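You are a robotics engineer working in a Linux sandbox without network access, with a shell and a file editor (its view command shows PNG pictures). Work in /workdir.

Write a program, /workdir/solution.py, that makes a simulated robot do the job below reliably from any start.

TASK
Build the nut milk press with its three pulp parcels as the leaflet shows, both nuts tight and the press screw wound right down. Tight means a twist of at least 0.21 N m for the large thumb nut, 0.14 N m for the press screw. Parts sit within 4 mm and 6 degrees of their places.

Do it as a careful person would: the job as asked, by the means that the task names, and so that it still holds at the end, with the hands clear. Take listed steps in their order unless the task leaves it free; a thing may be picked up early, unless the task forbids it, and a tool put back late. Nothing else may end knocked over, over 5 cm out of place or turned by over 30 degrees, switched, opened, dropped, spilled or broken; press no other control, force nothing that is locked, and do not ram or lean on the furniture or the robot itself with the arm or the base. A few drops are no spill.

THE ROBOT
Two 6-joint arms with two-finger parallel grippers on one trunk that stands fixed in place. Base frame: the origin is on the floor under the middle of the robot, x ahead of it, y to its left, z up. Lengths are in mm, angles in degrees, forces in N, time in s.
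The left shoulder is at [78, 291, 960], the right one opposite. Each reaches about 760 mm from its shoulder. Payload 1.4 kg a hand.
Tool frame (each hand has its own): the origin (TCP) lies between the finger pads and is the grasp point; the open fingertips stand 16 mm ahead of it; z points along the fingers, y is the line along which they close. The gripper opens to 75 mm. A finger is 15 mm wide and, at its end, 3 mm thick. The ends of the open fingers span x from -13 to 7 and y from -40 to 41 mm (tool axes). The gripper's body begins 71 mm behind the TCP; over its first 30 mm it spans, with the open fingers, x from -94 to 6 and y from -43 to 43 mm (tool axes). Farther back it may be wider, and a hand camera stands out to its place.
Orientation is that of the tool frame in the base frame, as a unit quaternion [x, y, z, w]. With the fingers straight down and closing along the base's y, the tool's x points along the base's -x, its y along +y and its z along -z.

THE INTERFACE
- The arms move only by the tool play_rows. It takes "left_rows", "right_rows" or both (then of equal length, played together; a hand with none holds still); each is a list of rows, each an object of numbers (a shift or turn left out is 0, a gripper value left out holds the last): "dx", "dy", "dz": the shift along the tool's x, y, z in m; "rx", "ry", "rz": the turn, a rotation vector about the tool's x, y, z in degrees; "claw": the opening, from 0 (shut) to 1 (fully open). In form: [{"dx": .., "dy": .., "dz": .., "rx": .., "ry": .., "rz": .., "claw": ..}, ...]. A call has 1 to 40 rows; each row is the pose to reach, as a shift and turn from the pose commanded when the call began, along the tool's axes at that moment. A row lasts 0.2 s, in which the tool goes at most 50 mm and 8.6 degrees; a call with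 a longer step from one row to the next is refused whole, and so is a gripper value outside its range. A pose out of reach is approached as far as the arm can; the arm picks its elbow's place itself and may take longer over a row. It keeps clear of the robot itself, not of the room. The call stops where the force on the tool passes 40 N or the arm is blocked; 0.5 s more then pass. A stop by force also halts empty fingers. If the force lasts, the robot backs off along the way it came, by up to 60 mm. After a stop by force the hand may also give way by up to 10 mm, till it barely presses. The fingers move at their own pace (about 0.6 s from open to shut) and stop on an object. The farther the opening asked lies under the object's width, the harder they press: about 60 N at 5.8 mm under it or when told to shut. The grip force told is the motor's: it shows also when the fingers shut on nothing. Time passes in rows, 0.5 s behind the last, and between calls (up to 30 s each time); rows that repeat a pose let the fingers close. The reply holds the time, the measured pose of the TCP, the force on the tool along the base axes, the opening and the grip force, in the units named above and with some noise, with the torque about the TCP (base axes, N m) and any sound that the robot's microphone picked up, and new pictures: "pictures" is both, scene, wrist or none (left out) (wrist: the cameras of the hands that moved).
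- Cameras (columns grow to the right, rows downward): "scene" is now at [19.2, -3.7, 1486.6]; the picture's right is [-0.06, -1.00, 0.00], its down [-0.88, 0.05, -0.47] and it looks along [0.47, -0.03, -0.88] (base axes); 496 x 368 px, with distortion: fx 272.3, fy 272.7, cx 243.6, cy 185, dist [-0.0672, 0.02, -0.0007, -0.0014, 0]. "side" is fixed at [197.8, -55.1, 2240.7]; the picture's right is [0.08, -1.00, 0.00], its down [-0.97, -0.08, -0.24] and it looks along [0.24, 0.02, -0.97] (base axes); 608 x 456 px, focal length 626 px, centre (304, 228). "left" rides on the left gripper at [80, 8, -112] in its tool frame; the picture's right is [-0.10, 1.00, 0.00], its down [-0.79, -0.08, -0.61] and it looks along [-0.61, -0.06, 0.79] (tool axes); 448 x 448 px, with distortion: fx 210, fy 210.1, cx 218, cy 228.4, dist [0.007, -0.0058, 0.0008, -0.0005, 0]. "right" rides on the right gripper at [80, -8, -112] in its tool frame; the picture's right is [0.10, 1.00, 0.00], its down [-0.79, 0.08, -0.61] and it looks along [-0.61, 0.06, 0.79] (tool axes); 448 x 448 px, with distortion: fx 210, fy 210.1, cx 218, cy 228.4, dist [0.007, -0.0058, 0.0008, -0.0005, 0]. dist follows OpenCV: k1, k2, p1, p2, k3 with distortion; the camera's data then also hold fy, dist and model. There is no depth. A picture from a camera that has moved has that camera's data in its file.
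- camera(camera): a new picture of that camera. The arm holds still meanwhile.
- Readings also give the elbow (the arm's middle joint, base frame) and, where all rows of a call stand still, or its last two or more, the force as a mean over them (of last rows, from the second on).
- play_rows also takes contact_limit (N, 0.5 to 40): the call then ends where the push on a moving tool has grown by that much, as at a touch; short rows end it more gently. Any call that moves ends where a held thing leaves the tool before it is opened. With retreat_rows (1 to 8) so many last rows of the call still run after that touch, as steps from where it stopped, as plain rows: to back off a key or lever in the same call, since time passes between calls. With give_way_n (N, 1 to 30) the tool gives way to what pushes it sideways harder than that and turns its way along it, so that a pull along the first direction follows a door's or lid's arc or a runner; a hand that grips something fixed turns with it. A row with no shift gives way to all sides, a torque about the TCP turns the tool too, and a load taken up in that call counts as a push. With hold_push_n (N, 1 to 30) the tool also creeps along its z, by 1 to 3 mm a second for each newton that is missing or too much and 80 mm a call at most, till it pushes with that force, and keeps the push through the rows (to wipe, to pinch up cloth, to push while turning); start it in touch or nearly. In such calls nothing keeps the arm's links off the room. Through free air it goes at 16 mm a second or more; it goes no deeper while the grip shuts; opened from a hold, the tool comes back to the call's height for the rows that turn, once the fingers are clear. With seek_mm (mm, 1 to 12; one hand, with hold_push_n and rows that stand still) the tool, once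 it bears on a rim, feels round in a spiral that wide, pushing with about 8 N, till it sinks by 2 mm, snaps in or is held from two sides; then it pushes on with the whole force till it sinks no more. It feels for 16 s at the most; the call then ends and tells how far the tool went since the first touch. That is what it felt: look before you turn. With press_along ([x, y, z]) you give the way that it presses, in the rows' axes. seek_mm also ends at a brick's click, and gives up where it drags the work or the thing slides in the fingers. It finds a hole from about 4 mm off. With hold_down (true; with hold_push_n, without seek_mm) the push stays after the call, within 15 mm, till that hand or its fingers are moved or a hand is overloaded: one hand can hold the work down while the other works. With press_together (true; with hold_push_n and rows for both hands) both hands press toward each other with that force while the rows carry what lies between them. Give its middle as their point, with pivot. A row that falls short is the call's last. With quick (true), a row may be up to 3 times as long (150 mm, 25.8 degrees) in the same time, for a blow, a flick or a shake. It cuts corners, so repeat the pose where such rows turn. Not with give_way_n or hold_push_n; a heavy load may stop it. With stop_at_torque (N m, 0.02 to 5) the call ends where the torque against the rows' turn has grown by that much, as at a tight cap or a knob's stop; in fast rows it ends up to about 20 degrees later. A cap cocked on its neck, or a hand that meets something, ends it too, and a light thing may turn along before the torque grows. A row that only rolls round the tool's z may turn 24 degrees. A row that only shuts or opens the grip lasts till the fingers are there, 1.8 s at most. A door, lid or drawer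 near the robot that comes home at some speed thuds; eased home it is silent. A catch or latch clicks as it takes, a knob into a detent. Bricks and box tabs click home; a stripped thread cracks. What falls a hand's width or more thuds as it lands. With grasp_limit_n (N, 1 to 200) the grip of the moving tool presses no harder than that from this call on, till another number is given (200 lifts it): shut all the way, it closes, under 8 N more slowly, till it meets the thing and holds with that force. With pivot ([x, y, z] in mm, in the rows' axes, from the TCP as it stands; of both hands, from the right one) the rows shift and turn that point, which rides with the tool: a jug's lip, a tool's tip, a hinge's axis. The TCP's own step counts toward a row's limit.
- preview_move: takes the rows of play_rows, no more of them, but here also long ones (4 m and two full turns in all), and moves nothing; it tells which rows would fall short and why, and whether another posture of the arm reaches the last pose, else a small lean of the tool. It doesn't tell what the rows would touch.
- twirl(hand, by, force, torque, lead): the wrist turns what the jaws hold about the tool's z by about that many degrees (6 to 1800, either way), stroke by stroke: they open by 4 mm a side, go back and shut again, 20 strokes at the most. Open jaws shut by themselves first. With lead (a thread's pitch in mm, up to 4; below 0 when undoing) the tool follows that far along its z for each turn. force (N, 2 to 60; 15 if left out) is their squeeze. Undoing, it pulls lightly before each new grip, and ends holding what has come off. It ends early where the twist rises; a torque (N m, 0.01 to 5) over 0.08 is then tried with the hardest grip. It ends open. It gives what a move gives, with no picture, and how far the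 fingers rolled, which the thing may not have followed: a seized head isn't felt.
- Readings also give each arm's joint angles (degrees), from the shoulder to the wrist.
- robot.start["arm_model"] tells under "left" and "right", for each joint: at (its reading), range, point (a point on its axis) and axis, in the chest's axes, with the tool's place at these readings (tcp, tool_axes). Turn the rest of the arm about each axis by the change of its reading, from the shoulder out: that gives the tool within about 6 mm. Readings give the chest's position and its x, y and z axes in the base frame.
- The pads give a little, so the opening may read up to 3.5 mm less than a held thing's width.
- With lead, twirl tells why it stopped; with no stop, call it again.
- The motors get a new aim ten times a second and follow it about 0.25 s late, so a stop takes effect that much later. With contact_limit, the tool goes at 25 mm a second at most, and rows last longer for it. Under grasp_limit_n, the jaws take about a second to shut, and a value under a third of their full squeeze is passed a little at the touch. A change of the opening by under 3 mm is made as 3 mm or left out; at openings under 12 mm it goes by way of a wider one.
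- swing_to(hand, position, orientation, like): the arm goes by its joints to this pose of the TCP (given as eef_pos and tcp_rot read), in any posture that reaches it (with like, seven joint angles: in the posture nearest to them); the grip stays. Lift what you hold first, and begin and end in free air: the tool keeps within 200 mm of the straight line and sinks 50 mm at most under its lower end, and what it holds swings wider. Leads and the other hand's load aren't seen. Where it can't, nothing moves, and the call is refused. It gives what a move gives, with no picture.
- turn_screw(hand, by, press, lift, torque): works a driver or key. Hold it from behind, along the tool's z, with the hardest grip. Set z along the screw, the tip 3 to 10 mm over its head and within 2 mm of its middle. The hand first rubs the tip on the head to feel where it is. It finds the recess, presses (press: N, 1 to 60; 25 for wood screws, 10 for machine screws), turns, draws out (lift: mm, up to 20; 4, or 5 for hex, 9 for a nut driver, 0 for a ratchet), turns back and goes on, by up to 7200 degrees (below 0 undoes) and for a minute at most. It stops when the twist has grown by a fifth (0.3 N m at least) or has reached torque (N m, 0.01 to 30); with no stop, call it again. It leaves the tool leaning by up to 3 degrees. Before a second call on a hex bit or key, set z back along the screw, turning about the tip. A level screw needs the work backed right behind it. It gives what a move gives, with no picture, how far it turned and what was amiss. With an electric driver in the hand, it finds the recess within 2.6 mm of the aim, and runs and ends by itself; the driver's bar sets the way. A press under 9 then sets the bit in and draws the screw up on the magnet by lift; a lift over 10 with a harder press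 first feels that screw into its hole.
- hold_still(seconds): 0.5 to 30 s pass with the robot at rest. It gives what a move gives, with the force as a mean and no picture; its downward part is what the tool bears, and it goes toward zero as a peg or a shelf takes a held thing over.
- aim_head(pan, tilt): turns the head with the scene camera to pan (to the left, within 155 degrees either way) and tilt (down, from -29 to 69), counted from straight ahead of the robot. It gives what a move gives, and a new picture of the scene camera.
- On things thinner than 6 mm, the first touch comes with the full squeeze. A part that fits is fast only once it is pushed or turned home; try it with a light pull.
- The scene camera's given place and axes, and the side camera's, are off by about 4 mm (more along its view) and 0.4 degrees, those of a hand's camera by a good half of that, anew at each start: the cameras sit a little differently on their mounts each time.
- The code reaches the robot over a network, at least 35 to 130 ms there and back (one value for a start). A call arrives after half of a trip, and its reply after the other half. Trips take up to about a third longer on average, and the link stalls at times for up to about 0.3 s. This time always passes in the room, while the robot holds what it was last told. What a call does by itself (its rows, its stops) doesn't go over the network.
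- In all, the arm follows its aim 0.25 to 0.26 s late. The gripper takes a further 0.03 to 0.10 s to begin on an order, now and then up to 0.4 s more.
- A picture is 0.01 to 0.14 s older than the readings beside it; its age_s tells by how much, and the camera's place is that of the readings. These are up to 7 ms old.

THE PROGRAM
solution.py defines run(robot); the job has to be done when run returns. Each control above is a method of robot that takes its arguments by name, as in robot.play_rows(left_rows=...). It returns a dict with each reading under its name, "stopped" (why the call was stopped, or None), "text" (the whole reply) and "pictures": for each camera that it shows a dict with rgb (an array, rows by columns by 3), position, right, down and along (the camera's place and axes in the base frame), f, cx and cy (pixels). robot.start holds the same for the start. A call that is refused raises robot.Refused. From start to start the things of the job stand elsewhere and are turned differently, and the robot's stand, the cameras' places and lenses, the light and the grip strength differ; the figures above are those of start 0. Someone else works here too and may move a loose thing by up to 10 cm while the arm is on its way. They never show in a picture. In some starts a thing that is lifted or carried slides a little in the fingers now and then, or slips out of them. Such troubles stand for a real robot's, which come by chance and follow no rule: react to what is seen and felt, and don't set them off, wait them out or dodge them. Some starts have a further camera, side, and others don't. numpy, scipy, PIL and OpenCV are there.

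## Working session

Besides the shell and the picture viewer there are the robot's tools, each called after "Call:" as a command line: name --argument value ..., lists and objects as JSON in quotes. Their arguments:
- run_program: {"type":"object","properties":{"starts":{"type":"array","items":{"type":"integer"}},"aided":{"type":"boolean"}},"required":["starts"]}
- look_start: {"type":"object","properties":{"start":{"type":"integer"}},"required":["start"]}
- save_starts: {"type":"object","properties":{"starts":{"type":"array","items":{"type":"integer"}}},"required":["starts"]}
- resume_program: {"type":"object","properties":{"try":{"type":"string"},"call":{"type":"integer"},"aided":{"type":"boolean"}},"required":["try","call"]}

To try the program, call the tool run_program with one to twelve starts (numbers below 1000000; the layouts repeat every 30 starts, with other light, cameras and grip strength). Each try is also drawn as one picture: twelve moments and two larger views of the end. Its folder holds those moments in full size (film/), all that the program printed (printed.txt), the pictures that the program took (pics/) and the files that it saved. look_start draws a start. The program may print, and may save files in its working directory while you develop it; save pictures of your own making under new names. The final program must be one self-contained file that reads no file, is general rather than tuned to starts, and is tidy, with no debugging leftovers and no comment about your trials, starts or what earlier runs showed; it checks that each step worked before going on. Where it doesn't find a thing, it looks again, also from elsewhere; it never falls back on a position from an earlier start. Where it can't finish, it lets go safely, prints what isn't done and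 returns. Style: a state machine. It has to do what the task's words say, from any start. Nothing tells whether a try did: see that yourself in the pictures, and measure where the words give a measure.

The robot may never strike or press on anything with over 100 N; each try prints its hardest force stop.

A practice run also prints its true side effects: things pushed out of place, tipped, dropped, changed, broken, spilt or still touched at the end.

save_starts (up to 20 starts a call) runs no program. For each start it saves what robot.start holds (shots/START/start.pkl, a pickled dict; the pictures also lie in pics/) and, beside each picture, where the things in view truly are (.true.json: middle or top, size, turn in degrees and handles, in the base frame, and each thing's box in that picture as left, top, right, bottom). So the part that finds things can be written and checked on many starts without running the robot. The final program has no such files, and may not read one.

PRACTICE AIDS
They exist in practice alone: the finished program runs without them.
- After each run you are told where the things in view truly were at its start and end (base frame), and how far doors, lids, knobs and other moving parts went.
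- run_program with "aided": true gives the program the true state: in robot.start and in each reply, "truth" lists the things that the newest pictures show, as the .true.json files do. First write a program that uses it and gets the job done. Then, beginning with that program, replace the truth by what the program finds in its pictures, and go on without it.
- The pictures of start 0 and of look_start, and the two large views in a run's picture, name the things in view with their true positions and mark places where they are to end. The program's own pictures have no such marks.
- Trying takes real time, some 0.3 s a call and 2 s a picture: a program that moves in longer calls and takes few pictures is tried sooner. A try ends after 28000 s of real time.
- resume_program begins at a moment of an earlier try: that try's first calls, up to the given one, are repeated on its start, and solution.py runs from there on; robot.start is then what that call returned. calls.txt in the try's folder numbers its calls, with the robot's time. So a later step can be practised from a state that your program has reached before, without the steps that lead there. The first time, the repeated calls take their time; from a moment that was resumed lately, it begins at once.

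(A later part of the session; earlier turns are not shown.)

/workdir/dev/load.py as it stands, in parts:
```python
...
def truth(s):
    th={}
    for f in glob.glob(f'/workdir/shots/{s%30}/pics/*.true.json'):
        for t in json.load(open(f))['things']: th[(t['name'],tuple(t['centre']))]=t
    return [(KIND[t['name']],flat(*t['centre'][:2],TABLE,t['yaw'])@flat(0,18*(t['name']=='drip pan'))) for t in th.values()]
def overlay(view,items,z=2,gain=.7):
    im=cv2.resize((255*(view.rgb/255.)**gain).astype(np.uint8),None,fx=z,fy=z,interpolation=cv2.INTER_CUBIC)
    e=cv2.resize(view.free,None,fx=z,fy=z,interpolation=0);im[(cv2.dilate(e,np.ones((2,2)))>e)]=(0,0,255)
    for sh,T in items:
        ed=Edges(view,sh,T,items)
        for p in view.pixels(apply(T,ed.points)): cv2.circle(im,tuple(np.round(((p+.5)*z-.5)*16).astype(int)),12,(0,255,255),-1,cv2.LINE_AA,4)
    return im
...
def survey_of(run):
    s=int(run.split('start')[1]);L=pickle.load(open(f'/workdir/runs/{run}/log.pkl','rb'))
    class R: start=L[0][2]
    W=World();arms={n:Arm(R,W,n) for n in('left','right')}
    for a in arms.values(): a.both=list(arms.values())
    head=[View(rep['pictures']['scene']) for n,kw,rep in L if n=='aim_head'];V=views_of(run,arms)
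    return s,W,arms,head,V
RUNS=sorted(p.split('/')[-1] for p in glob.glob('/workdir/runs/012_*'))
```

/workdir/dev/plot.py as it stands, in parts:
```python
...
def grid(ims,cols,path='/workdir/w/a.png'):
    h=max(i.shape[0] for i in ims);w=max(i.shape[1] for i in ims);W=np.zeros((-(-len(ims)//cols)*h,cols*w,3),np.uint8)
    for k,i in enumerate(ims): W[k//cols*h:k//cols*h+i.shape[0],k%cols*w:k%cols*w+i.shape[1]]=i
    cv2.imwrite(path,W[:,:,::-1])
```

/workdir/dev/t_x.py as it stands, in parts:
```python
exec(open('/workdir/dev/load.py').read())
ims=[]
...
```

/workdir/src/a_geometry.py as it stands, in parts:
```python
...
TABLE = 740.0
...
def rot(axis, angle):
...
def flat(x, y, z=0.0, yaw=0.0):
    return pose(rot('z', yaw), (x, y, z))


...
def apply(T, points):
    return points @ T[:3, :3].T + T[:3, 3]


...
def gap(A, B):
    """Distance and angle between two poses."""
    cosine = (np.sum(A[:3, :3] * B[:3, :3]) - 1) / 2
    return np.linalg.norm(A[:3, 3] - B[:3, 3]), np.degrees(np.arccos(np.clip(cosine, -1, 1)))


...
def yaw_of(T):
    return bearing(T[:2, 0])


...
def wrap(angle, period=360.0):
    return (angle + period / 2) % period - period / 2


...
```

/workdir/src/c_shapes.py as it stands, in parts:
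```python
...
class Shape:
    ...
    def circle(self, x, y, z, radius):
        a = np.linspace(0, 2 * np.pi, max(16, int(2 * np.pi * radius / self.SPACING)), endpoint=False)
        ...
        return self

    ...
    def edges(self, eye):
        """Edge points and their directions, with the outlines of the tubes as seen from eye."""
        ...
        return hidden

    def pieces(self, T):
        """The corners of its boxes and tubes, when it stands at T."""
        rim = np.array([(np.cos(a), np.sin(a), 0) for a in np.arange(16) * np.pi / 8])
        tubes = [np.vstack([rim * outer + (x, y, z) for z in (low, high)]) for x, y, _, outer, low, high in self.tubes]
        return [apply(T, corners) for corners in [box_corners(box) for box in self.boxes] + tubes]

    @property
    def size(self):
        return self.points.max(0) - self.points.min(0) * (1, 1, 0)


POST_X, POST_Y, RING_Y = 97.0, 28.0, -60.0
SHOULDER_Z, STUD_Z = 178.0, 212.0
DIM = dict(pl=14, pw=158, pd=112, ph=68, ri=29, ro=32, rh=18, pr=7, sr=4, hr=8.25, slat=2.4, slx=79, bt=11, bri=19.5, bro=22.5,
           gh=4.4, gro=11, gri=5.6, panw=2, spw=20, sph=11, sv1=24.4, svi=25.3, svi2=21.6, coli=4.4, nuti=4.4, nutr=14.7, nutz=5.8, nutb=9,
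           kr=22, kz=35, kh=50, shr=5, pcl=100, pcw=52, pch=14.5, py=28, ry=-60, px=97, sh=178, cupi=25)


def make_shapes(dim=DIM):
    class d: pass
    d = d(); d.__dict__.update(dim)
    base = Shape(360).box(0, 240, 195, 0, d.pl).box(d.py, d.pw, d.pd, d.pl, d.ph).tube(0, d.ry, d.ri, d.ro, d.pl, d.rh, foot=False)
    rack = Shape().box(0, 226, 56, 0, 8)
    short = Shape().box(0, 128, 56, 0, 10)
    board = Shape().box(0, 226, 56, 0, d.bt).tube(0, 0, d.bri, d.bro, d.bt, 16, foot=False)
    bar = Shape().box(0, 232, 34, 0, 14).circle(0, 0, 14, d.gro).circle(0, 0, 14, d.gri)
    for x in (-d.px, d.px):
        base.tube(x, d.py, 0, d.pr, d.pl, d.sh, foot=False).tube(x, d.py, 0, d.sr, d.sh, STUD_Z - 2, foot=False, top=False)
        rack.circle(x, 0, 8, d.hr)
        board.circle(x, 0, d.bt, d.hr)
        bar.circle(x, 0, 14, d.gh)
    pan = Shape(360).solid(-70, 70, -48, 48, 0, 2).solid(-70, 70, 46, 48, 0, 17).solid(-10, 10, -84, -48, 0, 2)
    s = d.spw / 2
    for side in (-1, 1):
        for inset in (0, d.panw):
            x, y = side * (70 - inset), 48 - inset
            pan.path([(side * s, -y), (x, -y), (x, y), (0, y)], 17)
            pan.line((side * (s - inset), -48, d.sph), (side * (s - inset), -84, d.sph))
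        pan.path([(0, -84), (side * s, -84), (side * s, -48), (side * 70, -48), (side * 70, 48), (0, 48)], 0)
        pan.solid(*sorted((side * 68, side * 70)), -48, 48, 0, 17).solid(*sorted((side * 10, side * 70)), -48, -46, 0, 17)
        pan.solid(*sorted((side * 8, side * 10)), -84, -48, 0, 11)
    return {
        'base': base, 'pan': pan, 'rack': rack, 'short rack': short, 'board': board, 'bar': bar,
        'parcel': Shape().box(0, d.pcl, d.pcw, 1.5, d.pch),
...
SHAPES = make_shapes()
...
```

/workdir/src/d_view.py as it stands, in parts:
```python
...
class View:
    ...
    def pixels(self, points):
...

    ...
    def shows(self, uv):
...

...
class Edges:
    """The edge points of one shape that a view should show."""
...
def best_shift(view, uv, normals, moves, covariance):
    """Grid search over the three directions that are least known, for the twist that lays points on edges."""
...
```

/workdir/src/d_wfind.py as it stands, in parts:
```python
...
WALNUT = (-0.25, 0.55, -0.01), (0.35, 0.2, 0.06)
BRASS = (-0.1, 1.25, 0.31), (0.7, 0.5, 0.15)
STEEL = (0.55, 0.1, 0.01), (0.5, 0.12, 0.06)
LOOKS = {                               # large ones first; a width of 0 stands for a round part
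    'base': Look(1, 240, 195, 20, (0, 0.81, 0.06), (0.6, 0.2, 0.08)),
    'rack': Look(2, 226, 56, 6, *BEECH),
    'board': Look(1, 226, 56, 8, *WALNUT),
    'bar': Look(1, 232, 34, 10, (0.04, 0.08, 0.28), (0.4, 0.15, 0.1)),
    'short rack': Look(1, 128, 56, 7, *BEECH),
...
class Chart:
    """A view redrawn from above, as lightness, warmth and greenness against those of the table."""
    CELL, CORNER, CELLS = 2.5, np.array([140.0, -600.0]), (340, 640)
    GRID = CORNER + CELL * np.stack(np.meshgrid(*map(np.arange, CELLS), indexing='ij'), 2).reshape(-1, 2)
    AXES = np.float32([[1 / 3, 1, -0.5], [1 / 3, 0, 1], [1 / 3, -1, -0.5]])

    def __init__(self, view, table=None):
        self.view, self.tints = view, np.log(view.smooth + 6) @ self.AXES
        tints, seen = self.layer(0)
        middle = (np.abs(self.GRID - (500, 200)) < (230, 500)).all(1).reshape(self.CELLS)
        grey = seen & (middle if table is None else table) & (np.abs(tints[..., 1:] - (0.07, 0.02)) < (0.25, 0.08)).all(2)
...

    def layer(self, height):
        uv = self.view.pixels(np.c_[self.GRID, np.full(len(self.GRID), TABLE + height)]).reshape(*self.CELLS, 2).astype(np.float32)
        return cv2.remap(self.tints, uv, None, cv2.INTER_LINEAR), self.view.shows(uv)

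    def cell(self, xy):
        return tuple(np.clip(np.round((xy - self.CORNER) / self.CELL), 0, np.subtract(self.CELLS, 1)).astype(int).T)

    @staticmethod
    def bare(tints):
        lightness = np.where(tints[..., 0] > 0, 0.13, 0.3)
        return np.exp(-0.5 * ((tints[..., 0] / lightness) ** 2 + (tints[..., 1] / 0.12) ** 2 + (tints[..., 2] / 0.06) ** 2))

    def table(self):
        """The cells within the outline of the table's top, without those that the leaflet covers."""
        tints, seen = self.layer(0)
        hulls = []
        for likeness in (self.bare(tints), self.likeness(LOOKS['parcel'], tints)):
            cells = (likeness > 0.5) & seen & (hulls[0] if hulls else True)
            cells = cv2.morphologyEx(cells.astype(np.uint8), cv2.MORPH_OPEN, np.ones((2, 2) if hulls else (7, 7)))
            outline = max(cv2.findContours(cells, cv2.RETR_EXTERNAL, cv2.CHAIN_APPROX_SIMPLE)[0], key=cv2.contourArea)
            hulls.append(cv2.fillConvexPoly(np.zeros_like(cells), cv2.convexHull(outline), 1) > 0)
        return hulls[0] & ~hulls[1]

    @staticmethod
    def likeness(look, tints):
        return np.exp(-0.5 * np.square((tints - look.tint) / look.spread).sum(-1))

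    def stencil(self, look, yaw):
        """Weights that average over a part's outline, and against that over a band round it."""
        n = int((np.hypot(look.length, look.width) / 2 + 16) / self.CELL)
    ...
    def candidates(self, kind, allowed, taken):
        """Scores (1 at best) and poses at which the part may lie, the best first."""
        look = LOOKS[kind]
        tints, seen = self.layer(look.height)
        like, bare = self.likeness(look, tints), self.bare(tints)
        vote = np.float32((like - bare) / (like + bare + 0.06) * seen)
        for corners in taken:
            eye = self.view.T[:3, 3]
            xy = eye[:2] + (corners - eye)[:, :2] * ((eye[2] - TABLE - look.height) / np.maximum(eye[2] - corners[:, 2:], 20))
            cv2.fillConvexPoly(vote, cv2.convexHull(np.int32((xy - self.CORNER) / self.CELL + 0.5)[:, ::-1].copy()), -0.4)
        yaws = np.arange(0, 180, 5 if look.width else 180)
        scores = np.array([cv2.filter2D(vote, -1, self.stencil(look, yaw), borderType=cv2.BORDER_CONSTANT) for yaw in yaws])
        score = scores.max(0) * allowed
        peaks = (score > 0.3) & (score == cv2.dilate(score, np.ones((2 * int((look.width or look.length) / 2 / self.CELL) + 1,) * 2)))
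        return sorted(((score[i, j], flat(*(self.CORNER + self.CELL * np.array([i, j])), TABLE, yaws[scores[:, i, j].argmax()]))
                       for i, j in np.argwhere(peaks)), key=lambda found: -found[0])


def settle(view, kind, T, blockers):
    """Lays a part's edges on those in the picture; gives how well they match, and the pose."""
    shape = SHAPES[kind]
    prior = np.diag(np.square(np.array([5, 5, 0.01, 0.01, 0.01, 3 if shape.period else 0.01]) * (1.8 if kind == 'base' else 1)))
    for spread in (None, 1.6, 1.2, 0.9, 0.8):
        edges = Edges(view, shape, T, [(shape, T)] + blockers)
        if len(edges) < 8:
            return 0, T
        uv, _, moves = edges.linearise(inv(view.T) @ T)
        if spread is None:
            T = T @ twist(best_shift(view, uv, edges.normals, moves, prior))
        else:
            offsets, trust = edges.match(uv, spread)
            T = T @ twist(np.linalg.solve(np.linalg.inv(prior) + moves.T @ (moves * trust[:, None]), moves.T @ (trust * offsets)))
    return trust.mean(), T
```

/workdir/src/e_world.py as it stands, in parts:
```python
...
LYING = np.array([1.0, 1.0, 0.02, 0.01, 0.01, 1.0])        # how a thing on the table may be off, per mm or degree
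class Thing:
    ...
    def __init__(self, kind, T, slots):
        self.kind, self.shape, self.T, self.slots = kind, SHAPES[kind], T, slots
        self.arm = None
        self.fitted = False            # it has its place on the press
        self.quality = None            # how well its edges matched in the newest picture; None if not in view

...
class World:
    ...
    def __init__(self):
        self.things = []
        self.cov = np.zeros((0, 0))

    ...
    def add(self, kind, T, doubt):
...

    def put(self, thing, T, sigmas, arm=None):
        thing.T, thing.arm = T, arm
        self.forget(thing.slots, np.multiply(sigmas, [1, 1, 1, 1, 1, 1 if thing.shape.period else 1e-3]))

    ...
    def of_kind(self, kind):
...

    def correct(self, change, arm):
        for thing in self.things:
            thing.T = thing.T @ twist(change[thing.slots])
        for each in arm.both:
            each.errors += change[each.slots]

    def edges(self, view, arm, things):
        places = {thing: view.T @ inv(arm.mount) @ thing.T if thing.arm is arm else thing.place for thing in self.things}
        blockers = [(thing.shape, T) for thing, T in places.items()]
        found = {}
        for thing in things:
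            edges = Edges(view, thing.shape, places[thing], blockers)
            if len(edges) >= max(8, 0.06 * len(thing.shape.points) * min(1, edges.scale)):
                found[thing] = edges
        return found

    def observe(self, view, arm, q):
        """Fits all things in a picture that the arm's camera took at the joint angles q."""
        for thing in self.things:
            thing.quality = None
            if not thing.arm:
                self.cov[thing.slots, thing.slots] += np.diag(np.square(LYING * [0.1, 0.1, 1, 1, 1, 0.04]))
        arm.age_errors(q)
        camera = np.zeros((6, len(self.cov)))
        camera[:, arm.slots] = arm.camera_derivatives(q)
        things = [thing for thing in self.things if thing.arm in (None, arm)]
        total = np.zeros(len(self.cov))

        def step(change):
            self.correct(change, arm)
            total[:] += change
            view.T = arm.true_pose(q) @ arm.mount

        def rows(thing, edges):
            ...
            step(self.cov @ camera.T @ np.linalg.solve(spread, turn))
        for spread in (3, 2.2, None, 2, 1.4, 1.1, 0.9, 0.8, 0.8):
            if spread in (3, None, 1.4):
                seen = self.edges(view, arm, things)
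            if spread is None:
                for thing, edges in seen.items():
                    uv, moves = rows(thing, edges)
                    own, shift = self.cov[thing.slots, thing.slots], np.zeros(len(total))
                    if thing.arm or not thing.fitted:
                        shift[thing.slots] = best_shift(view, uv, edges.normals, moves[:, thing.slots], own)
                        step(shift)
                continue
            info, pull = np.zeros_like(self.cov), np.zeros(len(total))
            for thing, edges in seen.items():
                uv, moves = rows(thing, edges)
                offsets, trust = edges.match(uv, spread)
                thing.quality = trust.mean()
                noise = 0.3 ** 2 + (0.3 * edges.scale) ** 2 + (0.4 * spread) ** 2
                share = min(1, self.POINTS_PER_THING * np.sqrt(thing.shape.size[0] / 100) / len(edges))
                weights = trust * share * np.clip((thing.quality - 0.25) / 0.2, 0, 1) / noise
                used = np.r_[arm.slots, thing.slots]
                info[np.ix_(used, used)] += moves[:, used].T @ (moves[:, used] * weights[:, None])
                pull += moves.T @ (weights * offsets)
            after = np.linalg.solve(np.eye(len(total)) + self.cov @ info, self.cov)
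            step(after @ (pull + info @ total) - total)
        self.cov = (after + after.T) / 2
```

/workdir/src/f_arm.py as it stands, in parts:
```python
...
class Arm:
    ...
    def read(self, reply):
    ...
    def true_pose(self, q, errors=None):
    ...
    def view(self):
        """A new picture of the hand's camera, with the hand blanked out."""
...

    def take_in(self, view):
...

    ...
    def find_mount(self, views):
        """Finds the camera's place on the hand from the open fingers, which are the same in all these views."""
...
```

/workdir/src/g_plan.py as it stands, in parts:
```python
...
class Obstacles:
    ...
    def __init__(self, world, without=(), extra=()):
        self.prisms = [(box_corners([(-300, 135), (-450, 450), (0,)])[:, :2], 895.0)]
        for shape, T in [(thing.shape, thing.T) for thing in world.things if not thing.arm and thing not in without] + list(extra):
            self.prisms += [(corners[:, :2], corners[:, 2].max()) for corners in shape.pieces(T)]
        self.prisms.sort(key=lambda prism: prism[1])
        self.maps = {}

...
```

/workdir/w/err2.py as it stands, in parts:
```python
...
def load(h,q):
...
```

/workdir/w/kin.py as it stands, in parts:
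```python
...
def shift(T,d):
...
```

View /workdir/w/a.png

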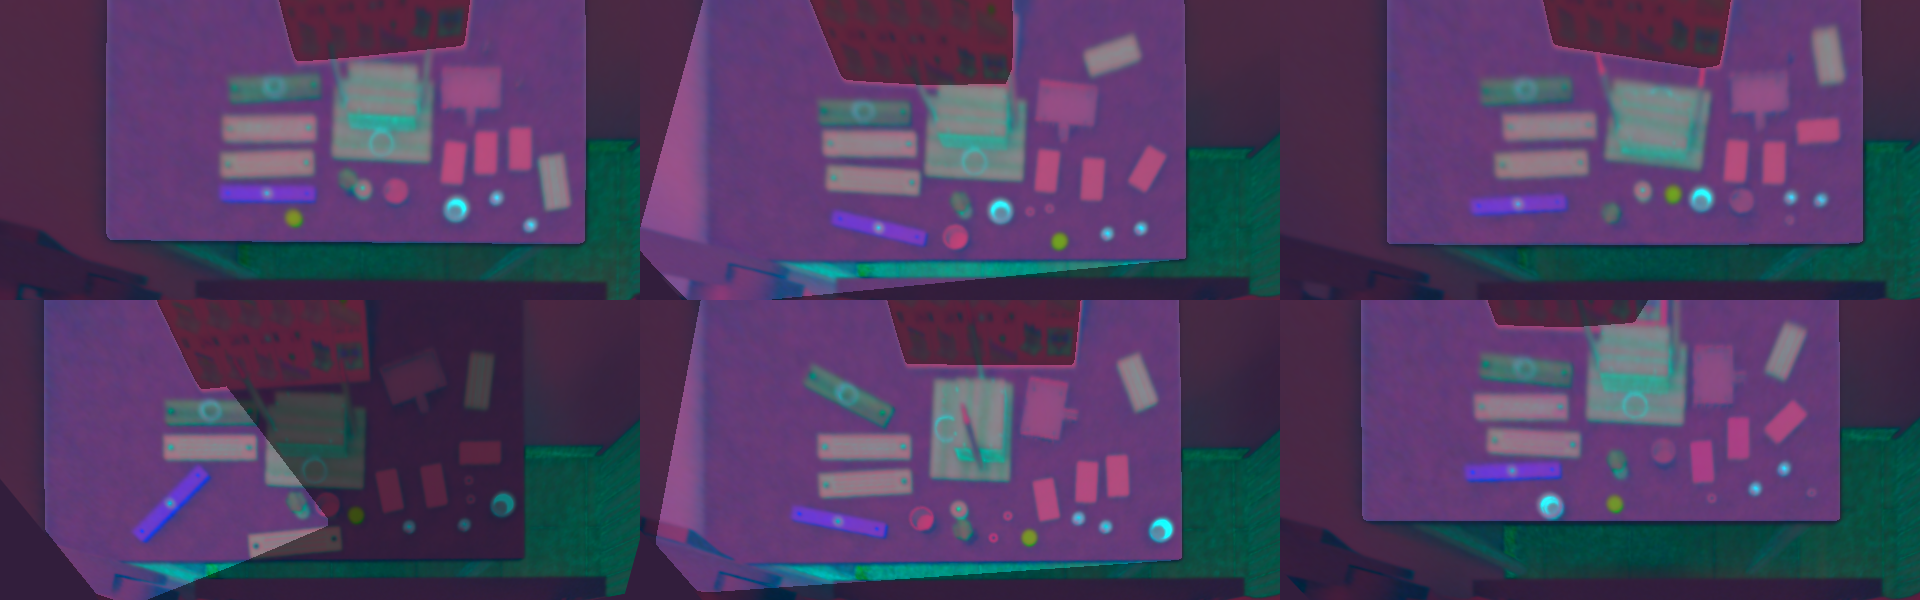

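```bash
cd /workdir && python - <<'EOF'
p='/workdir/src/d_wfind.py';s=open(p).read()
a=s.index("    def table(self):");b=s.index("    @staticmethod\n    def likeness")
s=s[:a]+'''    def table(self):
        """The cells of the table's top, without those that the leaflet covers."""
        tints, seen = self.layer(0)
        bare, spans = (self.bare(tints) > 0.4) & seen, []
        i, j = self.cell(np.array([550.0, 200.0]))
        for share, middle in ((bare[:, j - 200:j + 220].mean(1), i), (bare[i - 60:i + 100].mean(0), j)):
            off = np.nonzero(np.r_[0, share[1:-1], 0] < 0.07)[0]
            spans.append(slice(off[off < middle - 40].max() + 1, off[off > middle + 100].min()))
        top = np.zeros(self.CELLS, np.uint8)
        top[tuple(spans)] = 1
        white = cv2.morphologyEx(top * (self.likeness(LOOKS['parcel'], tints) > 0.4), cv2.MORPH_OPEN, np.ones((2, 2)))
        outline = max(cv2.findContours(white, cv2.RETR_EXTERNAL, cv2.CHAIN_APPROX_SIMPLE)[0], key=cv2.contourArea)
        if cv2.contourArea(outline) * self.CELL ** 2 > 8000:
            cv2.fillConvexPoly(top, cv2.convexHull(outline), 0)
        return top > 0

'''+s[b:]
a=s.index("        return sorted(((score[i, j]");b=s.index("def settle")
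s=s[:a]+'''        found = []
        for i, j in sorted(np.argwhere(peaks), key=lambda peak: -score[tuple(peak)])[:look.count + 4]:
            T = flat(*(self.CORNER + self.CELL * np.array([i, j])), TABLE, yaws[scores[:, i, j].argmax()])
            found.append((score[i, j] * self.tint_fit(kind, T) ** 0.5, T))
        return found

    def tint_fit(self, kind, T):
        """How well the colour at T suits the part (0 to 1)."""
        look = LOOKS[kind]
        x, y = np.mgrid[-1:1:9j, -1:1:9j].reshape(2, -1) * 0.42
        inside = np.hypot(x, y) < 0.45
        uv = self.view.pixels(apply(T, np.c_[x * look.length, y * (look.width or look.length), 0 * x + look.height][inside]))
        tints = cv2.remap(self.tints, uv[None].astype(np.float32), None, cv2.INTER_LINEAR)[0][self.view.shows(uv)]
        return np.percentile(self.likeness(look, tints) * (1 - self.bare(tints)), 70) if len(tints) else 0.0


'''+s[b:]
s=s.replace("BRASS = (-0.1, 1.25, 0.31), (0.7, 0.5, 0.15)","BRASS = (-0.1, 1.2, 0.3), (0.7, 0.5, 0.12)")
s=s.replace("yaws = np.arange(0, 180, 5 if look.width else 180)","yaws = np.arange(0, 180, 180 if not look.width else 5 if look.length > 200 else 10)")
open(p,'w').write(s)

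p='/workdir/src/c_shapes.py';s=open(p).read()
s=s.replace('''    @property
    def size(self):''','''    def footprint(self, T):
        return cv2.convexHull(np.float32(np.vstack(self.pieces(T))[:, :2]))[:, 0]

    @property
    def size(self):''')
open(p,'w').write(s)

p='/workdir/src/e_world.py';s=open(p).read()
s=s.replace('''        self.fitted = False ''','''        self.lost = False              # it is not where it was last seen
        self.fitted = False ''')
s=s.replace("        self.things = []\n","        self.things, self.table = [], None\n")
s=s.replace("        thing.T, thing.arm = T, arm\n","        thing.T, thing.arm, thing.lost = T, arm, False\n")
s=s.replace('''    def correct(self''','''    @property
    def known(self):
        return [thing for thing in self.things if not thing.lost]

    def missing(self, kind):
        return LOOKS[kind].count - sum(thing.kind == kind for thing in self.known)

    def search(self, view):
        """Looks in a picture for the things that are lost or not yet found."""
        if not any(map(self.missing, LOOKS)):
            return
        chart = Chart(view, self.table)
        if not chart.usable:
            return
        if self.table is None:
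            self.table = chart.table()
        for oblong in (True, False):
            blockers, found = [(thing.shape, thing.place) for thing in self.known], []
            taken = [piece for shape, T in blockers for piece in shape.pieces(T)]
            for kind, look in LOOKS.items():
                for score, T in chart.candidates(kind, self.table, taken) if self.missing(kind) and bool(look.width) == oblong else ():
                    yaws = {'base': (0, 90, 180, 270), 'pan': (0, 180)}.get(kind, (0,)) if score > 0.35 else ()
                    found += [(score * quality ** 2, kind, U) for quality, U in
                              (settle(view, kind, T @ flat(0, 0, 0, yaw), blockers) for yaw in yaws)]
            for merit, kind, T in sorted(found, key=lambda each: -each[0]):
                if merit > 0.26 and self.missing(kind) and self.vacant(kind, T):
                    lost = [thing for thing in self.of_kind(kind) if thing.lost]
                    thing = min(lost, key=lambda thing: gap(thing.T, T)[0]) if lost else self.add(kind, T, 1)
                    self.put(thing, T, LYING * [3.5, 3.5, 1, 1, 1, 2])
                    thing.merit = merit

    def vacant(self, kind, T):
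        outline = SHAPES[kind].footprint(T)
        return all(cv2.intersectConvexConvex(outline, thing.shape.footprint(thing.T))[0] < 0.15 * cv2.contourArea(outline)
                   for thing in self.known if not thing.arm and {kind, thing.kind} != {'screw', 'holder'})

    def correct(self''')
s=s.replace("else thing.place for thing in self.things}","else thing.place for thing in self.known}")
s=s.replace("things = [thing for thing in self.things if thing.arm in (None, arm)]","things = [thing for thing in self.known if thing.arm in (None, arm)]")
s=s.replace("            if len(edges) >= max(8, 0.06 * len(thing.shape.points) * min(1, edges.scale)):","            if len(edges) >= max(8, 0.06 * len(thing.shape.points) * min(1, edges.scale)) and thing.shape.size[0] * edges.scale > 9:")
open(p,'w').write(s)
EOF
sed -i 's/for thing in world.things if not thing.arm and thing not in without/for thing in world.known if not thing.arm and thing not in without/' src/g_plan.py
cat > dev/t_det.py <<'EOF'
exec(open('/workdir/dev/load.py').read())
def report(W,s):
    tr=truth(s);P=[];out=[]
    for t in W.known:
        c=[(np.linalg.norm(t.T[:2,3]-U[:2,3]),U) for k,U in tr if k==t.kind]
        if c and min(c,key=lambda x:x[0])[0]<25: P.append((t,min(c,key=lambda x:x[0])[1]))
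        else: out.append('%s?(%d,%d)%d'%(t.kind,*t.T[:2,3],t.merit*100))
    A=np.array([t.T[:2,3] for t,U in P]);B=np.array([U[:2,3] for t,U in P]);a,b=A-A.mean(0),B-B.mean(0)
    th=np.degrees(np.arctan2((a[:,0]*b[:,1]-a[:,1]*b[:,0]).sum(),(a*b).sum()));e=np.linalg.norm(a@rot('z',th)[:2,:2].T-b,axis=1)
    bad=['%s[%.0f,%.0f]'%(t.kind,x,dy) for (t,U),x in zip(P,e) for dy in [wrap(yaw_of(t.T)+th-yaw_of(U),t.shape.period) if t.shape.period else 0] if x>4 or abs(dy)>3]
    low=['%s%d'%(t.kind,t.merit*100) for t,U in P if t.merit<.36]
    return 'rms %.1f'%np.sqrt((e**2).mean()),*out,*bad,'low',*low,'missing',*[k for k in LOOKS if W.missing(k)]
for run in RUNS[int(sys.argv[1])::2]:
    s,W,arms,head,V=survey_of(run);t0=time.time()
    W.search(head[0]);ij=np.argwhere(W.table)*2.5+Chart.CORNER;print(s,'%.0fs'%(time.time()-t0),ij.min(0),ij.max(0),*report(W,s))
    for a in arms.values():
        vs=[v for v in V if v.arm is a];a.find_mount(vs)
        for v in vs: a.take_in(v);W.search(v)
    print('    %.0fs'%(time.time()-t0),*report(W,s))
EOF
export OMP_NUM_THREADS=1 OPENBLAS_NUM_THREADS=1; (python dev/t_det.py 0 > w/o0 2>&1 & python dev/t_det.py 1 > w/o1 2>&1; wait); cat w/o0 w/o1
```

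```text
33 7s [ 282.5 -465. ] [985.  732.5] rms 1.6 nut?(321,-322)52 holder?(405,89)34 screw?(416,122)33 low missing collar
    16s rms 2.9 nut?(326,-313)52 holder?(404,85)34 screw?(415,118)33 parcel[4,-3] short rack[4,-2] cup[4,0] collar[5,0] low missing
38 8s [ 277.5 -460. ] [970.  732.5] rms 2.3 screw?(337,159)48 nut?(382,-347)43 holder?(402,89)36 board[6,-0] low collar29 missing collar
    15s rms 2.1 screw?(336,165)48 nut?(382,-351)43 holder?(401,90)36 short rack[5,0] low collar29 missing
40 9s [ 232.5 -352.5] [932.5 845. ] rms 1.1 nut?(316,-162)60 screw?(295,180)37 holder?(355,195)36 low cup31 sieve28 missing
    14s rms 6.6 nut?(316,-169)60 screw?(295,177)37 holder?(354,194)36 parcel[5,1] parcel[13,3] short rack[17,0] block[6,0] nut[6,0] collar[9,0] sieve[5,0] low cup31 sieve28 missing
46 8s [142.5 100. ] [880. 830.] rms 3.4 screw?(308,192)39 board[7,-1] sieve[5,0] low cup32 missing short rack parcel pan holder nut collar
    33s rms 0.8 screw?(307,191)39 low cup32 missing short rack parcel pan holder nut collar
48 8s [ 232.5 -365. ] [937.5 837.5] rms 1.7 nut?(334,-181)52 screw?(300,282)41 holder?(353,190)38 low sieve28 missing
    13s rms 2.0 nut?(333,-181)52 screw?(301,284)41 holder?(353,190)38 collar[5,0] low sieve28 missing
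55 8s [ 285.  -307.5] [985. 900.] rms 1.9 nut?(407,-208)52 screw?(408,245)29 low board34 collar31 missing sieve holder
    15s rms 1.6 nut?(408,-208)52 screw?(411,243)29 low board34 collar31 missing sieve holder
35 9s [ 217.5 -367.5] [940. 835.] rms 1.7 nut?(312,-249)53 screw?(362,188)40 low missing holder
    17s rms 2.4 nut?(311,-249)53 screw?(363,188)40 short rack[8,-2] low missing holder
39 6s [ 237.5 -310. ] [945. 890.] rms 1.6 nut?(321,-158)59 screw?(360,243)39 low sieve31 missing holder
    15s rms 3.3 nut?(321,-163)59 screw?(358,247)39 rack[4,-0] board[4,-0] bar[4,0] sieve[7,0] low sieve31 missing holder
45 6s [ 335. -400.] [985. 795.] rms 1.8 nut?(458,-256)51 screw?(460,148)44 collar?(811,208)27 low cup33 missing holder
    13s rms 1.3 nut?(461,-260)51 screw?(454,148)44 collar?(816,214)27 low cup33 missing holder
47 8s [ 142.5 -347.5] [892.5 855. ] rms 1.3 nut?(270,-289)52 screw?(311,201)36 low collar31 missing holder
    16s rms 1.8 parcel?(388,-257)47 nut?(270,-293)52 screw?(310,201)36 low collar31 missing holder
50 9s [ 142.5 -410. ] [892.5 795. ] rms 1.9 nut?(321,-288)56 screw?(282,123)38 low collar31 cup27 missing holder
    14s rms 2.4 nut?(322,-288)56 screw?(283,125)38 holder?(311,143)39 short rack[8,0] low collar31 cup27 missing
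57 9s [ 285. -360.] [980.  832.5] rms 1.6 nut?(337,-153)52 screw?(339,179)37 holder?(407,191)34 low missing
    12s rms 2.1 nut?(336,-156)52 screw?(338,180)37 holder?(406,191)34 low missing
```

```bash
cd /workdir && python - <<'EOF'
p='/workdir/src/d_wfind.py';s=open(p).read()
s=s.replace("np.array([140.0, -600.0]), (340, 640)","np.array([170.0, -600.0]), (330, 640)")
s=s.replace("(bare[i - 60:i + 100].mean(0), j)):","(bare[:i + 100].mean(0), j)):").replace("off = np.nonzero(np.r_[0, share[1:-1], 0] < 0.07)[0]","off = np.nonzero(np.r_[0, cv2.dilate(share, np.ones((5, 1))).ravel()[1:-1], 0] < 0.07)[0]")
s=s.replace("spans.append(slice(off[off < middle - 40].max() + 1, off[off > middle + 100].min()))","spans.append(slice(off[off < middle - 40].max() + 3, off[off > middle + 100].min() - 2))")
open(p,'w').write(s)
EOF
cat > dev/t_x.py <<'EOF'
exec(open('/workdir/dev/load.py').read())
ims=[]
for run in ('012_start40',):
    s,W,arms,head,V=survey_of(run);W.search(head[0])
    a=arms['right'];vs=[v for v in V if v.arm is a];a.find_mount(vs)
    for v in vs:
        T0={t:t.T for t in W.things};a.take_in(v);ims.append(overlay(v,[(t.shape,t.T) for t in W.known],1.4)[:450])
        print(a.errors[6:12],a.errors[-6:],[(t.kind[:5],round(t.quality*100),round(gap(T0[t],t.T)[0])) for t in W.things if t.quality is not None])
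grid(ims,3)
EOF
python dev/t_x.py
```

```text
[-0.43 -0.73 -1.87  2.81  0.78  2.75] [-0.08  0.11 -0.35  0.04  0.08  0.06] [('parce', 75, 5), ('parce', 79, 1), ('short', 85, 2), ('nut', 68, 5), ('sieve', 82, 3)]
[-0.73 -0.45 -1.74  2.06  0.99  3.03] [-0.07  0.25  0.75  0.09 -0.25 -0.56] [('parce', 69, 1), ('parce', 67, 7), ('parce', 73, 7), ('pan', 83, 6), ('rack', 84, 4), ('rack', 83, 3), ('board', 79, 4), ('base', 79, 5), ('short', 75, 11), ('nut', 80, 5), ('block', 83, 3), ('nut', 80, 3), ('colla', 85, 2), ('screw', 82, 7), ('holde', 85, 4), ('colla', 86, 4), ('cup', 74, 4), ('sieve', 53, 3)]
[-0.56 -0.28 -1.83  2.11  1.47  2.95] [-0.26  0.56  1.13 -0.11 -0.1  -0.48] [('parce', 71, 1), ('parce', 64, 1), ('parce', 78, 1), ('pan', 84, 1), ('base', 83, 2), ('nut', 83, 1), ('block', 84, 0), ('nut', 83, 0), ('colla', 85, 0), ('screw', 83, 0), ('holde', 85, 1), ('colla', 85, 0), ('cup', 83, 1)]
[-0.13 -1.13 -0.89  0.99  1.24  3.17] [-0.99  0.82  0.41 -0.26  0.24 -0.55] [('parce', 86, 0), ('parce', 76, 0), ('pan', 83, 0), ('rack', 85, 1), ('rack', 84, 1), ('bar', 84, 6), ('board', 74, 1), ('base', 82, 0), ('block', 75, 1), ('colla', 85, 1), ('screw', 76, 2), ('holde', 85, 1), ('colla', 85, 1), ('cup', 81, 1)]
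[-0.17 -1.42 -0.65  0.94  1.42  3.07] [-0.42  0.66 -0.46  0.08  0.04 -0.27] [('parce', 49, 1), ('parce', 85, 1), ('pan', 80, 1), ('base', 82, 1), ('short', 63, 2)]
[-0.18 -1.5  -0.71  0.92  1.44  3.09] [-0.1   0.22  0.05  0.23 -0.02  0.07] [('short', 84, 0)]
```

View /workdir/w/a.png

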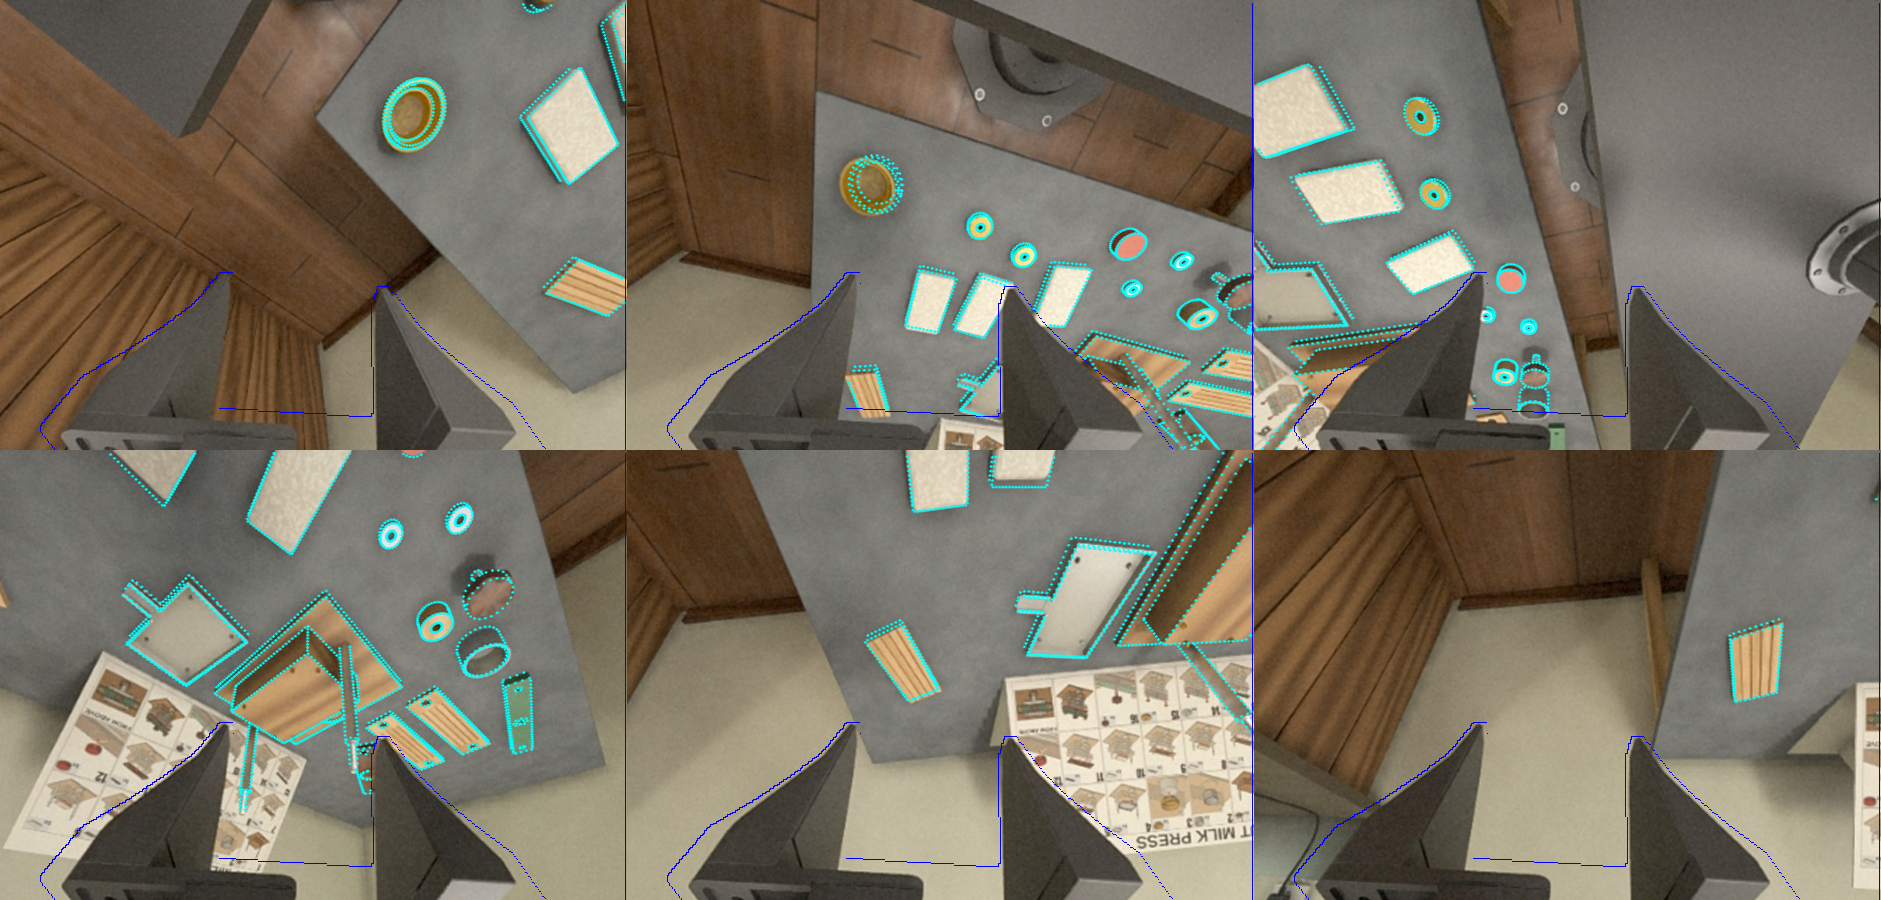

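```bash
cd /workdir && python - <<'EOF'
p='/workdir/src/e_world.py';s=open(p).read()
s=s.replace('''                    if thing.arm or not thing.fitted:
                        shift[thing.slots] = best_shift(view, uv, edges.normals, moves[:, thing.slots], own)
                        step(shift)
''','''                    if thing.arm or not thing.fitted:
                        wider = own + np.diag(np.square(LYING * [1, 1, 1, 1, 1, 0.4 * bool(thing.shape.period)] * 1.6 / edges.scale))
                        jump = shift[thing.slots] = best_shift(view, uv, edges.normals, moves[:, thing.slots], wider)
                        self.cov[thing.slots, thing.slots] += np.outer(jump, jump)
                        step(shift)
''')
s=s.replace("noise = 0.3 ** 2 + (0.3 * edges.scale) ** 2 + (0.4 * spread) ** 2","noise = (0.55 / edges.scale) ** 2 + (0.3 * edges.scale) ** 2 + (0.4 * spread) ** 2")
open(p,'w').write(s)
p='/workdir/dev/t_det.py';s=open(p).read()
s=s.replace("        for v in vs: a.take_in(v);W.search(v)","""        for i in (1,2,3,4,0,5) if a.side>0 else (1,3,2,4,0,5):
            v=vs[i];P=a.true_pose(v.q);a.take_in(v);W.search(v);inn.append('%.1f/%.1f'%gap(P,a.true_pose(v.q)))""")
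s=s.replace("    for a in arms.values():\n","    inn=[]\n    for a in arms.values():\n").replace("    print('    %.0fs'%(time.time()-t0),*report(W,s))","    print('    %.0fs'%(time.time()-t0),*report(W,s));print('      ',*inn)")
s=s.replace("print(s,'%.0fs'%(time.time()-t0),ij.min(0),ij.max(0),*report(W,s))","print(s,ij.min(0),ij.max(0),report(W,s)[0],end='')").replace("else: out.append(","elif t.kind not in ('nut','screw','holder'): out.append(")
open(p,'w').write(s)
EOF
export OMP_NUM_THREADS=1 OPENBLAS_NUM_THREADS=1; (python dev/t_det.py 0 > w/o0 2>&1 & python dev/t_det.py 1 > w/o1 2>&1; wait); cat w/o0 w/o1
```

```text
33 [ 282.5 -465. ] [985. 990.] rms 1.6    14s rms 1.3 low missing
       4.6/2.1 1.2/0.8 4.3/0.5 1.4/0.4 0.8/0.4 1.4/0.4 6.0/5.2 9.9/0.9 4.8/0.8 2.9/0.6 2.6/0.2 0.8/0.1
38 [ 277.5 -457.5] [970. 990.] rms 2.3    18s rms 1.8 low collar29 missing
       6.4/3.4 5.1/0.6 8.1/1.0 1.1/0.6 3.7/0.4 1.3/0.1 7.1/2.9 6.9/1.0 2.8/0.3 2.9/0.0 2.1/0.4 1.1/0.4
40 [ 232.5 -355. ] [932.5 937.5] rms 1.1    16s rms 2.0 parcel?(443,-171)59 short rack[5,0] low cup31 sieve28 missing
       9.8/4.5 8.0/1.0 3.3/0.5 2.7/0.4 2.0/0.6 2.9/0.5 7.7/3.7 5.6/1.4 3.3/0.6 0.6/0.4 1.0/0.4 1.2/0.5
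46 [ 177.5 -355. ] [880. 990.] rms 3.6    25s rms 1.8 short rack[4,0] low cup32 missing holder
       5.4/3.3 7.4/0.2 3.7/0.5 2.1/0.3 1.4/0.4 1.4/0.4 6.3/3.3 3.5/1.0 2.4/0.7 1.1/0.6 2.2/0.7 1.5/0.6
48 [ 232.5 -365. ] [937.5 990. ] rms 1.7    24s rms 1.7 low sieve28 missing
       3.4/3.4 6.5/0.6 1.5/0.7 2.4/0.2 2.0/0.4 1.2/0.4 6.4/3.7 10.8/0.5 5.2/0.9 2.7/0.4 2.9/0.2 1.3/0.3
55 [ 285.  -307.5] [985. 990.] rms 1.9    25s rms 1.9 low board34 collar31 missing sieve holder
       6.7/4.1 3.6/0.3 2.1/0.6 1.8/0.1 1.6/0.2 1.0/0.5 7.4/2.7 4.2/0.9 1.8/0.3 1.6/0.4 1.7/0.1 0.8/0.4
35 [ 217.5 -367.5] [940. 990.] rms 1.7    20s rms 3.8 short rack[11,-0] collar[5,0] cup[4,0] low missing holder
       7.7/4.3 7.0/0.4 2.5/0.6 0.8/0.4 1.3/0.2 1.0/0.3 6.1/3.6 7.2/1.7 4.2/0.9 2.1/0.3 1.8/0.3 0.8/0.7
39 [ 237.5 -310. ] [945. 890.] rms 1.6    18s rms 1.5 low sieve31 missing holder
       7.4/5.7 5.8/0.4 3.3/0.7 1.7/0.3 1.0/0.3 0.7/0.2 11.7/5.4 9.5/1.3 2.9/0.4 2.3/0.6 2.7/0.5 0.7/0.3
45 [ 335. -400.] [985. 990.] rms 1.8    17s rms 2.4 collar?(810,217)27 bar[5,-0] low cup33 missing holder
       6.6/2.7 2.2/1.1 2.8/0.3 3.1/0.7 4.1/0.8 3.4/1.1 10.6/3.3 2.8/1.1 2.3/0.3 2.1/0.6 0.9/0.2 0.5/0.3
47 [ 177.5 -347.5] [892.5 855. ] rms 1.3    24s rms 1.9 low collar31 missing holder
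       13.3/1.6 6.2/0.5 2.9/0.7 0.9/0.3 1.6/0.5 1.8/0.5 14.3/3.9 7.7/1.3 2.9/0.5 1.1/0.4 2.0/0.7 0.9/0.2
50 [ 177.5 -410. ] [892.5 967.5] rms 1.9    22s rms 2.9 short rack[9,-0] cup[5,0] low collar31 cup27 missing
       6.3/3.8 3.4/0.6 2.5/0.7 2.0/0.5 0.5/0.7 0.3/0.2 8.5/2.6 3.1/0.9 1.4/0.4 0.7/0.2 0.8/0.5 1.5/0.3
57 [ 285. -360.] [980. 990.] rms 1.6    18s rms 2.3 pan[4,1] short rack[4,1] low missing
       3.2/4.8 4.4/0.7 2.9/0.6 1.9/0.3 0.5/0.7 1.1/0.4 2.3/1.2 3.8/1.3 3.9/0.7 0.6/0.3 1.9/0.5 0.5/0.5
```

```bash
cd /workdir && python - <<'EOF'
p='/workdir/src/e_world.py';s=open(p).read()
a=s.index("                        wider = own");b=s.index("                        step(shift)\n")
s=s[:a]+"                        shift[thing.slots] = best_shift(view, uv, edges.normals, moves[:, thing.slots], own * 0.6)\n"+s[b:]
s=s.replace("LYING * [3.5, 3.5, 1, 1, 1, 2])","LYING * [2.5, 2.5, 1, 1, 1, 1.2])")
s=s.replace("if merit > 0.26 and","if merit > 0.25 and")
open(p,'w').write(s)
p='/workdir/src/d_wfind.py';s=open(p).read()
s=s.replace("(bare[:i + 100].mean(0), j)):","(bare[i - 80:i + 100].mean(0), j)):").replace("self.bare(tints) > 0.4) & seen, []","self.bare(tints) > 0.6) & seen, []")
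open(p,'w').write(s)
EOF
export OMP_NUM_THREADS=1 OPENBLAS_NUM_THREADS=1; (python dev/t_det.py 0 > w/o0 2>&1 & python dev/t_det.py 1 > w/o1 2>&1; wait); cat w/o0 w/o1 | grep -v '^      '
cat > dev/t_x.py <<'EOF'
exec(open('/workdir/dev/load.py').read())
ims=[]
s,W,arms,head,V=survey_of('012_start47');W.search(head[0])
for a in arms.values():
    vs=[v for v in V if v.arm is a];a.find_mount(vs)
    for i in (1,3,2,4,0,5): a.take_in(vs[i])
for kind in ('short rack','rack','parcel','screw','nut','board','pan','sieve'):
    t=W.of_kind(kind)[0];best=None
    for v in V:
        uv=v.pixels(apply(t.T,t.shape.points));sc=v.shows(uv).mean()**4*np.sqrt(cv2.contourArea(cv2.convexHull(np.float32(uv))))
        if best is None or sc>best[0]: best=sc,v,uv
    _,v,uv=best;c=(uv.min(0)+uv.max(0))/2;h=np.ptp(uv,axis=0).max()/2+8;z=220/h
    M=np.array([[z,0,220-c[0]*z],[0,z,220-c[1]*z]]);im=cv2.warpAffine((255*(v.rgb/255.)**.7).astype(np.uint8),M,(440,440),flags=cv2.INTER_CUBIC)
    ed=Edges(v,t.shape,t.T,[(t.shape,t.T)])
    for p in v.pixels(apply(t.T,ed.points))[::2]: cv2.circle(im,tuple(np.int32(M@np.r_[p,1])),1,(0,255,255),-1)
    ims.append(im)
grid(ims,4)
EOF
python dev/t_x.py
```

```text
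33 [ 285. -465.] [982.5 730. ] rms 1.6    23s rms 0.9 low missing
38 [ 280.  -457.5] [967.5 730. ] rms 2.3    20s rms 1.4 low collar29 missing
40 [ 232.5 -352.5] [930. 840.] rms 1.1    12s rms 2.0 short rack[4,-0] low cup31 sieve28 missing
46 [ 177.5 -355. ] [875. 825.] rms 3.6    15s rms 0.9 low cup32 missing holder
48 [ 232.5 -362.5] [932.5 835. ] rms 1.7    19s rms 2.9 parcel[9,-1] nut[5,0] low sieve28 missing
55 [ 285. -305.] [985. 895.] rms 1.9    21s rms 1.8 short rack[5,-2] low board34 collar31 missing sieve holder
35 [ 225. -365.] [937.5 830. ] rms 1.7    19s rms 1.8 short rack[5,-1] low missing holder
39 [ 237.5 -310. ] [942.5 885. ] rms 1.6    23s rms 1.2 low sieve31 missing holder
45 [ 337.5 -400. ] [985.  792.5] rms 1.8    12s rms 1.8 collar?(812,211)27 board[4,-3] low cup33 missing holder
47 [ 177.5 -347.5] [890. 850.] rms 1.3    16s rms 3.1 parcel[11,0] low collar31 missing holder
50 [ 177.5 -407.5] [890. 790.] rms 1.9    14s rms 1.9 short rack[6,-0] low collar31 cup27 missing
57 [ 287.5 -360. ] [977.5 827.5] rms 1.6    15s rms 1.8 low missing
```

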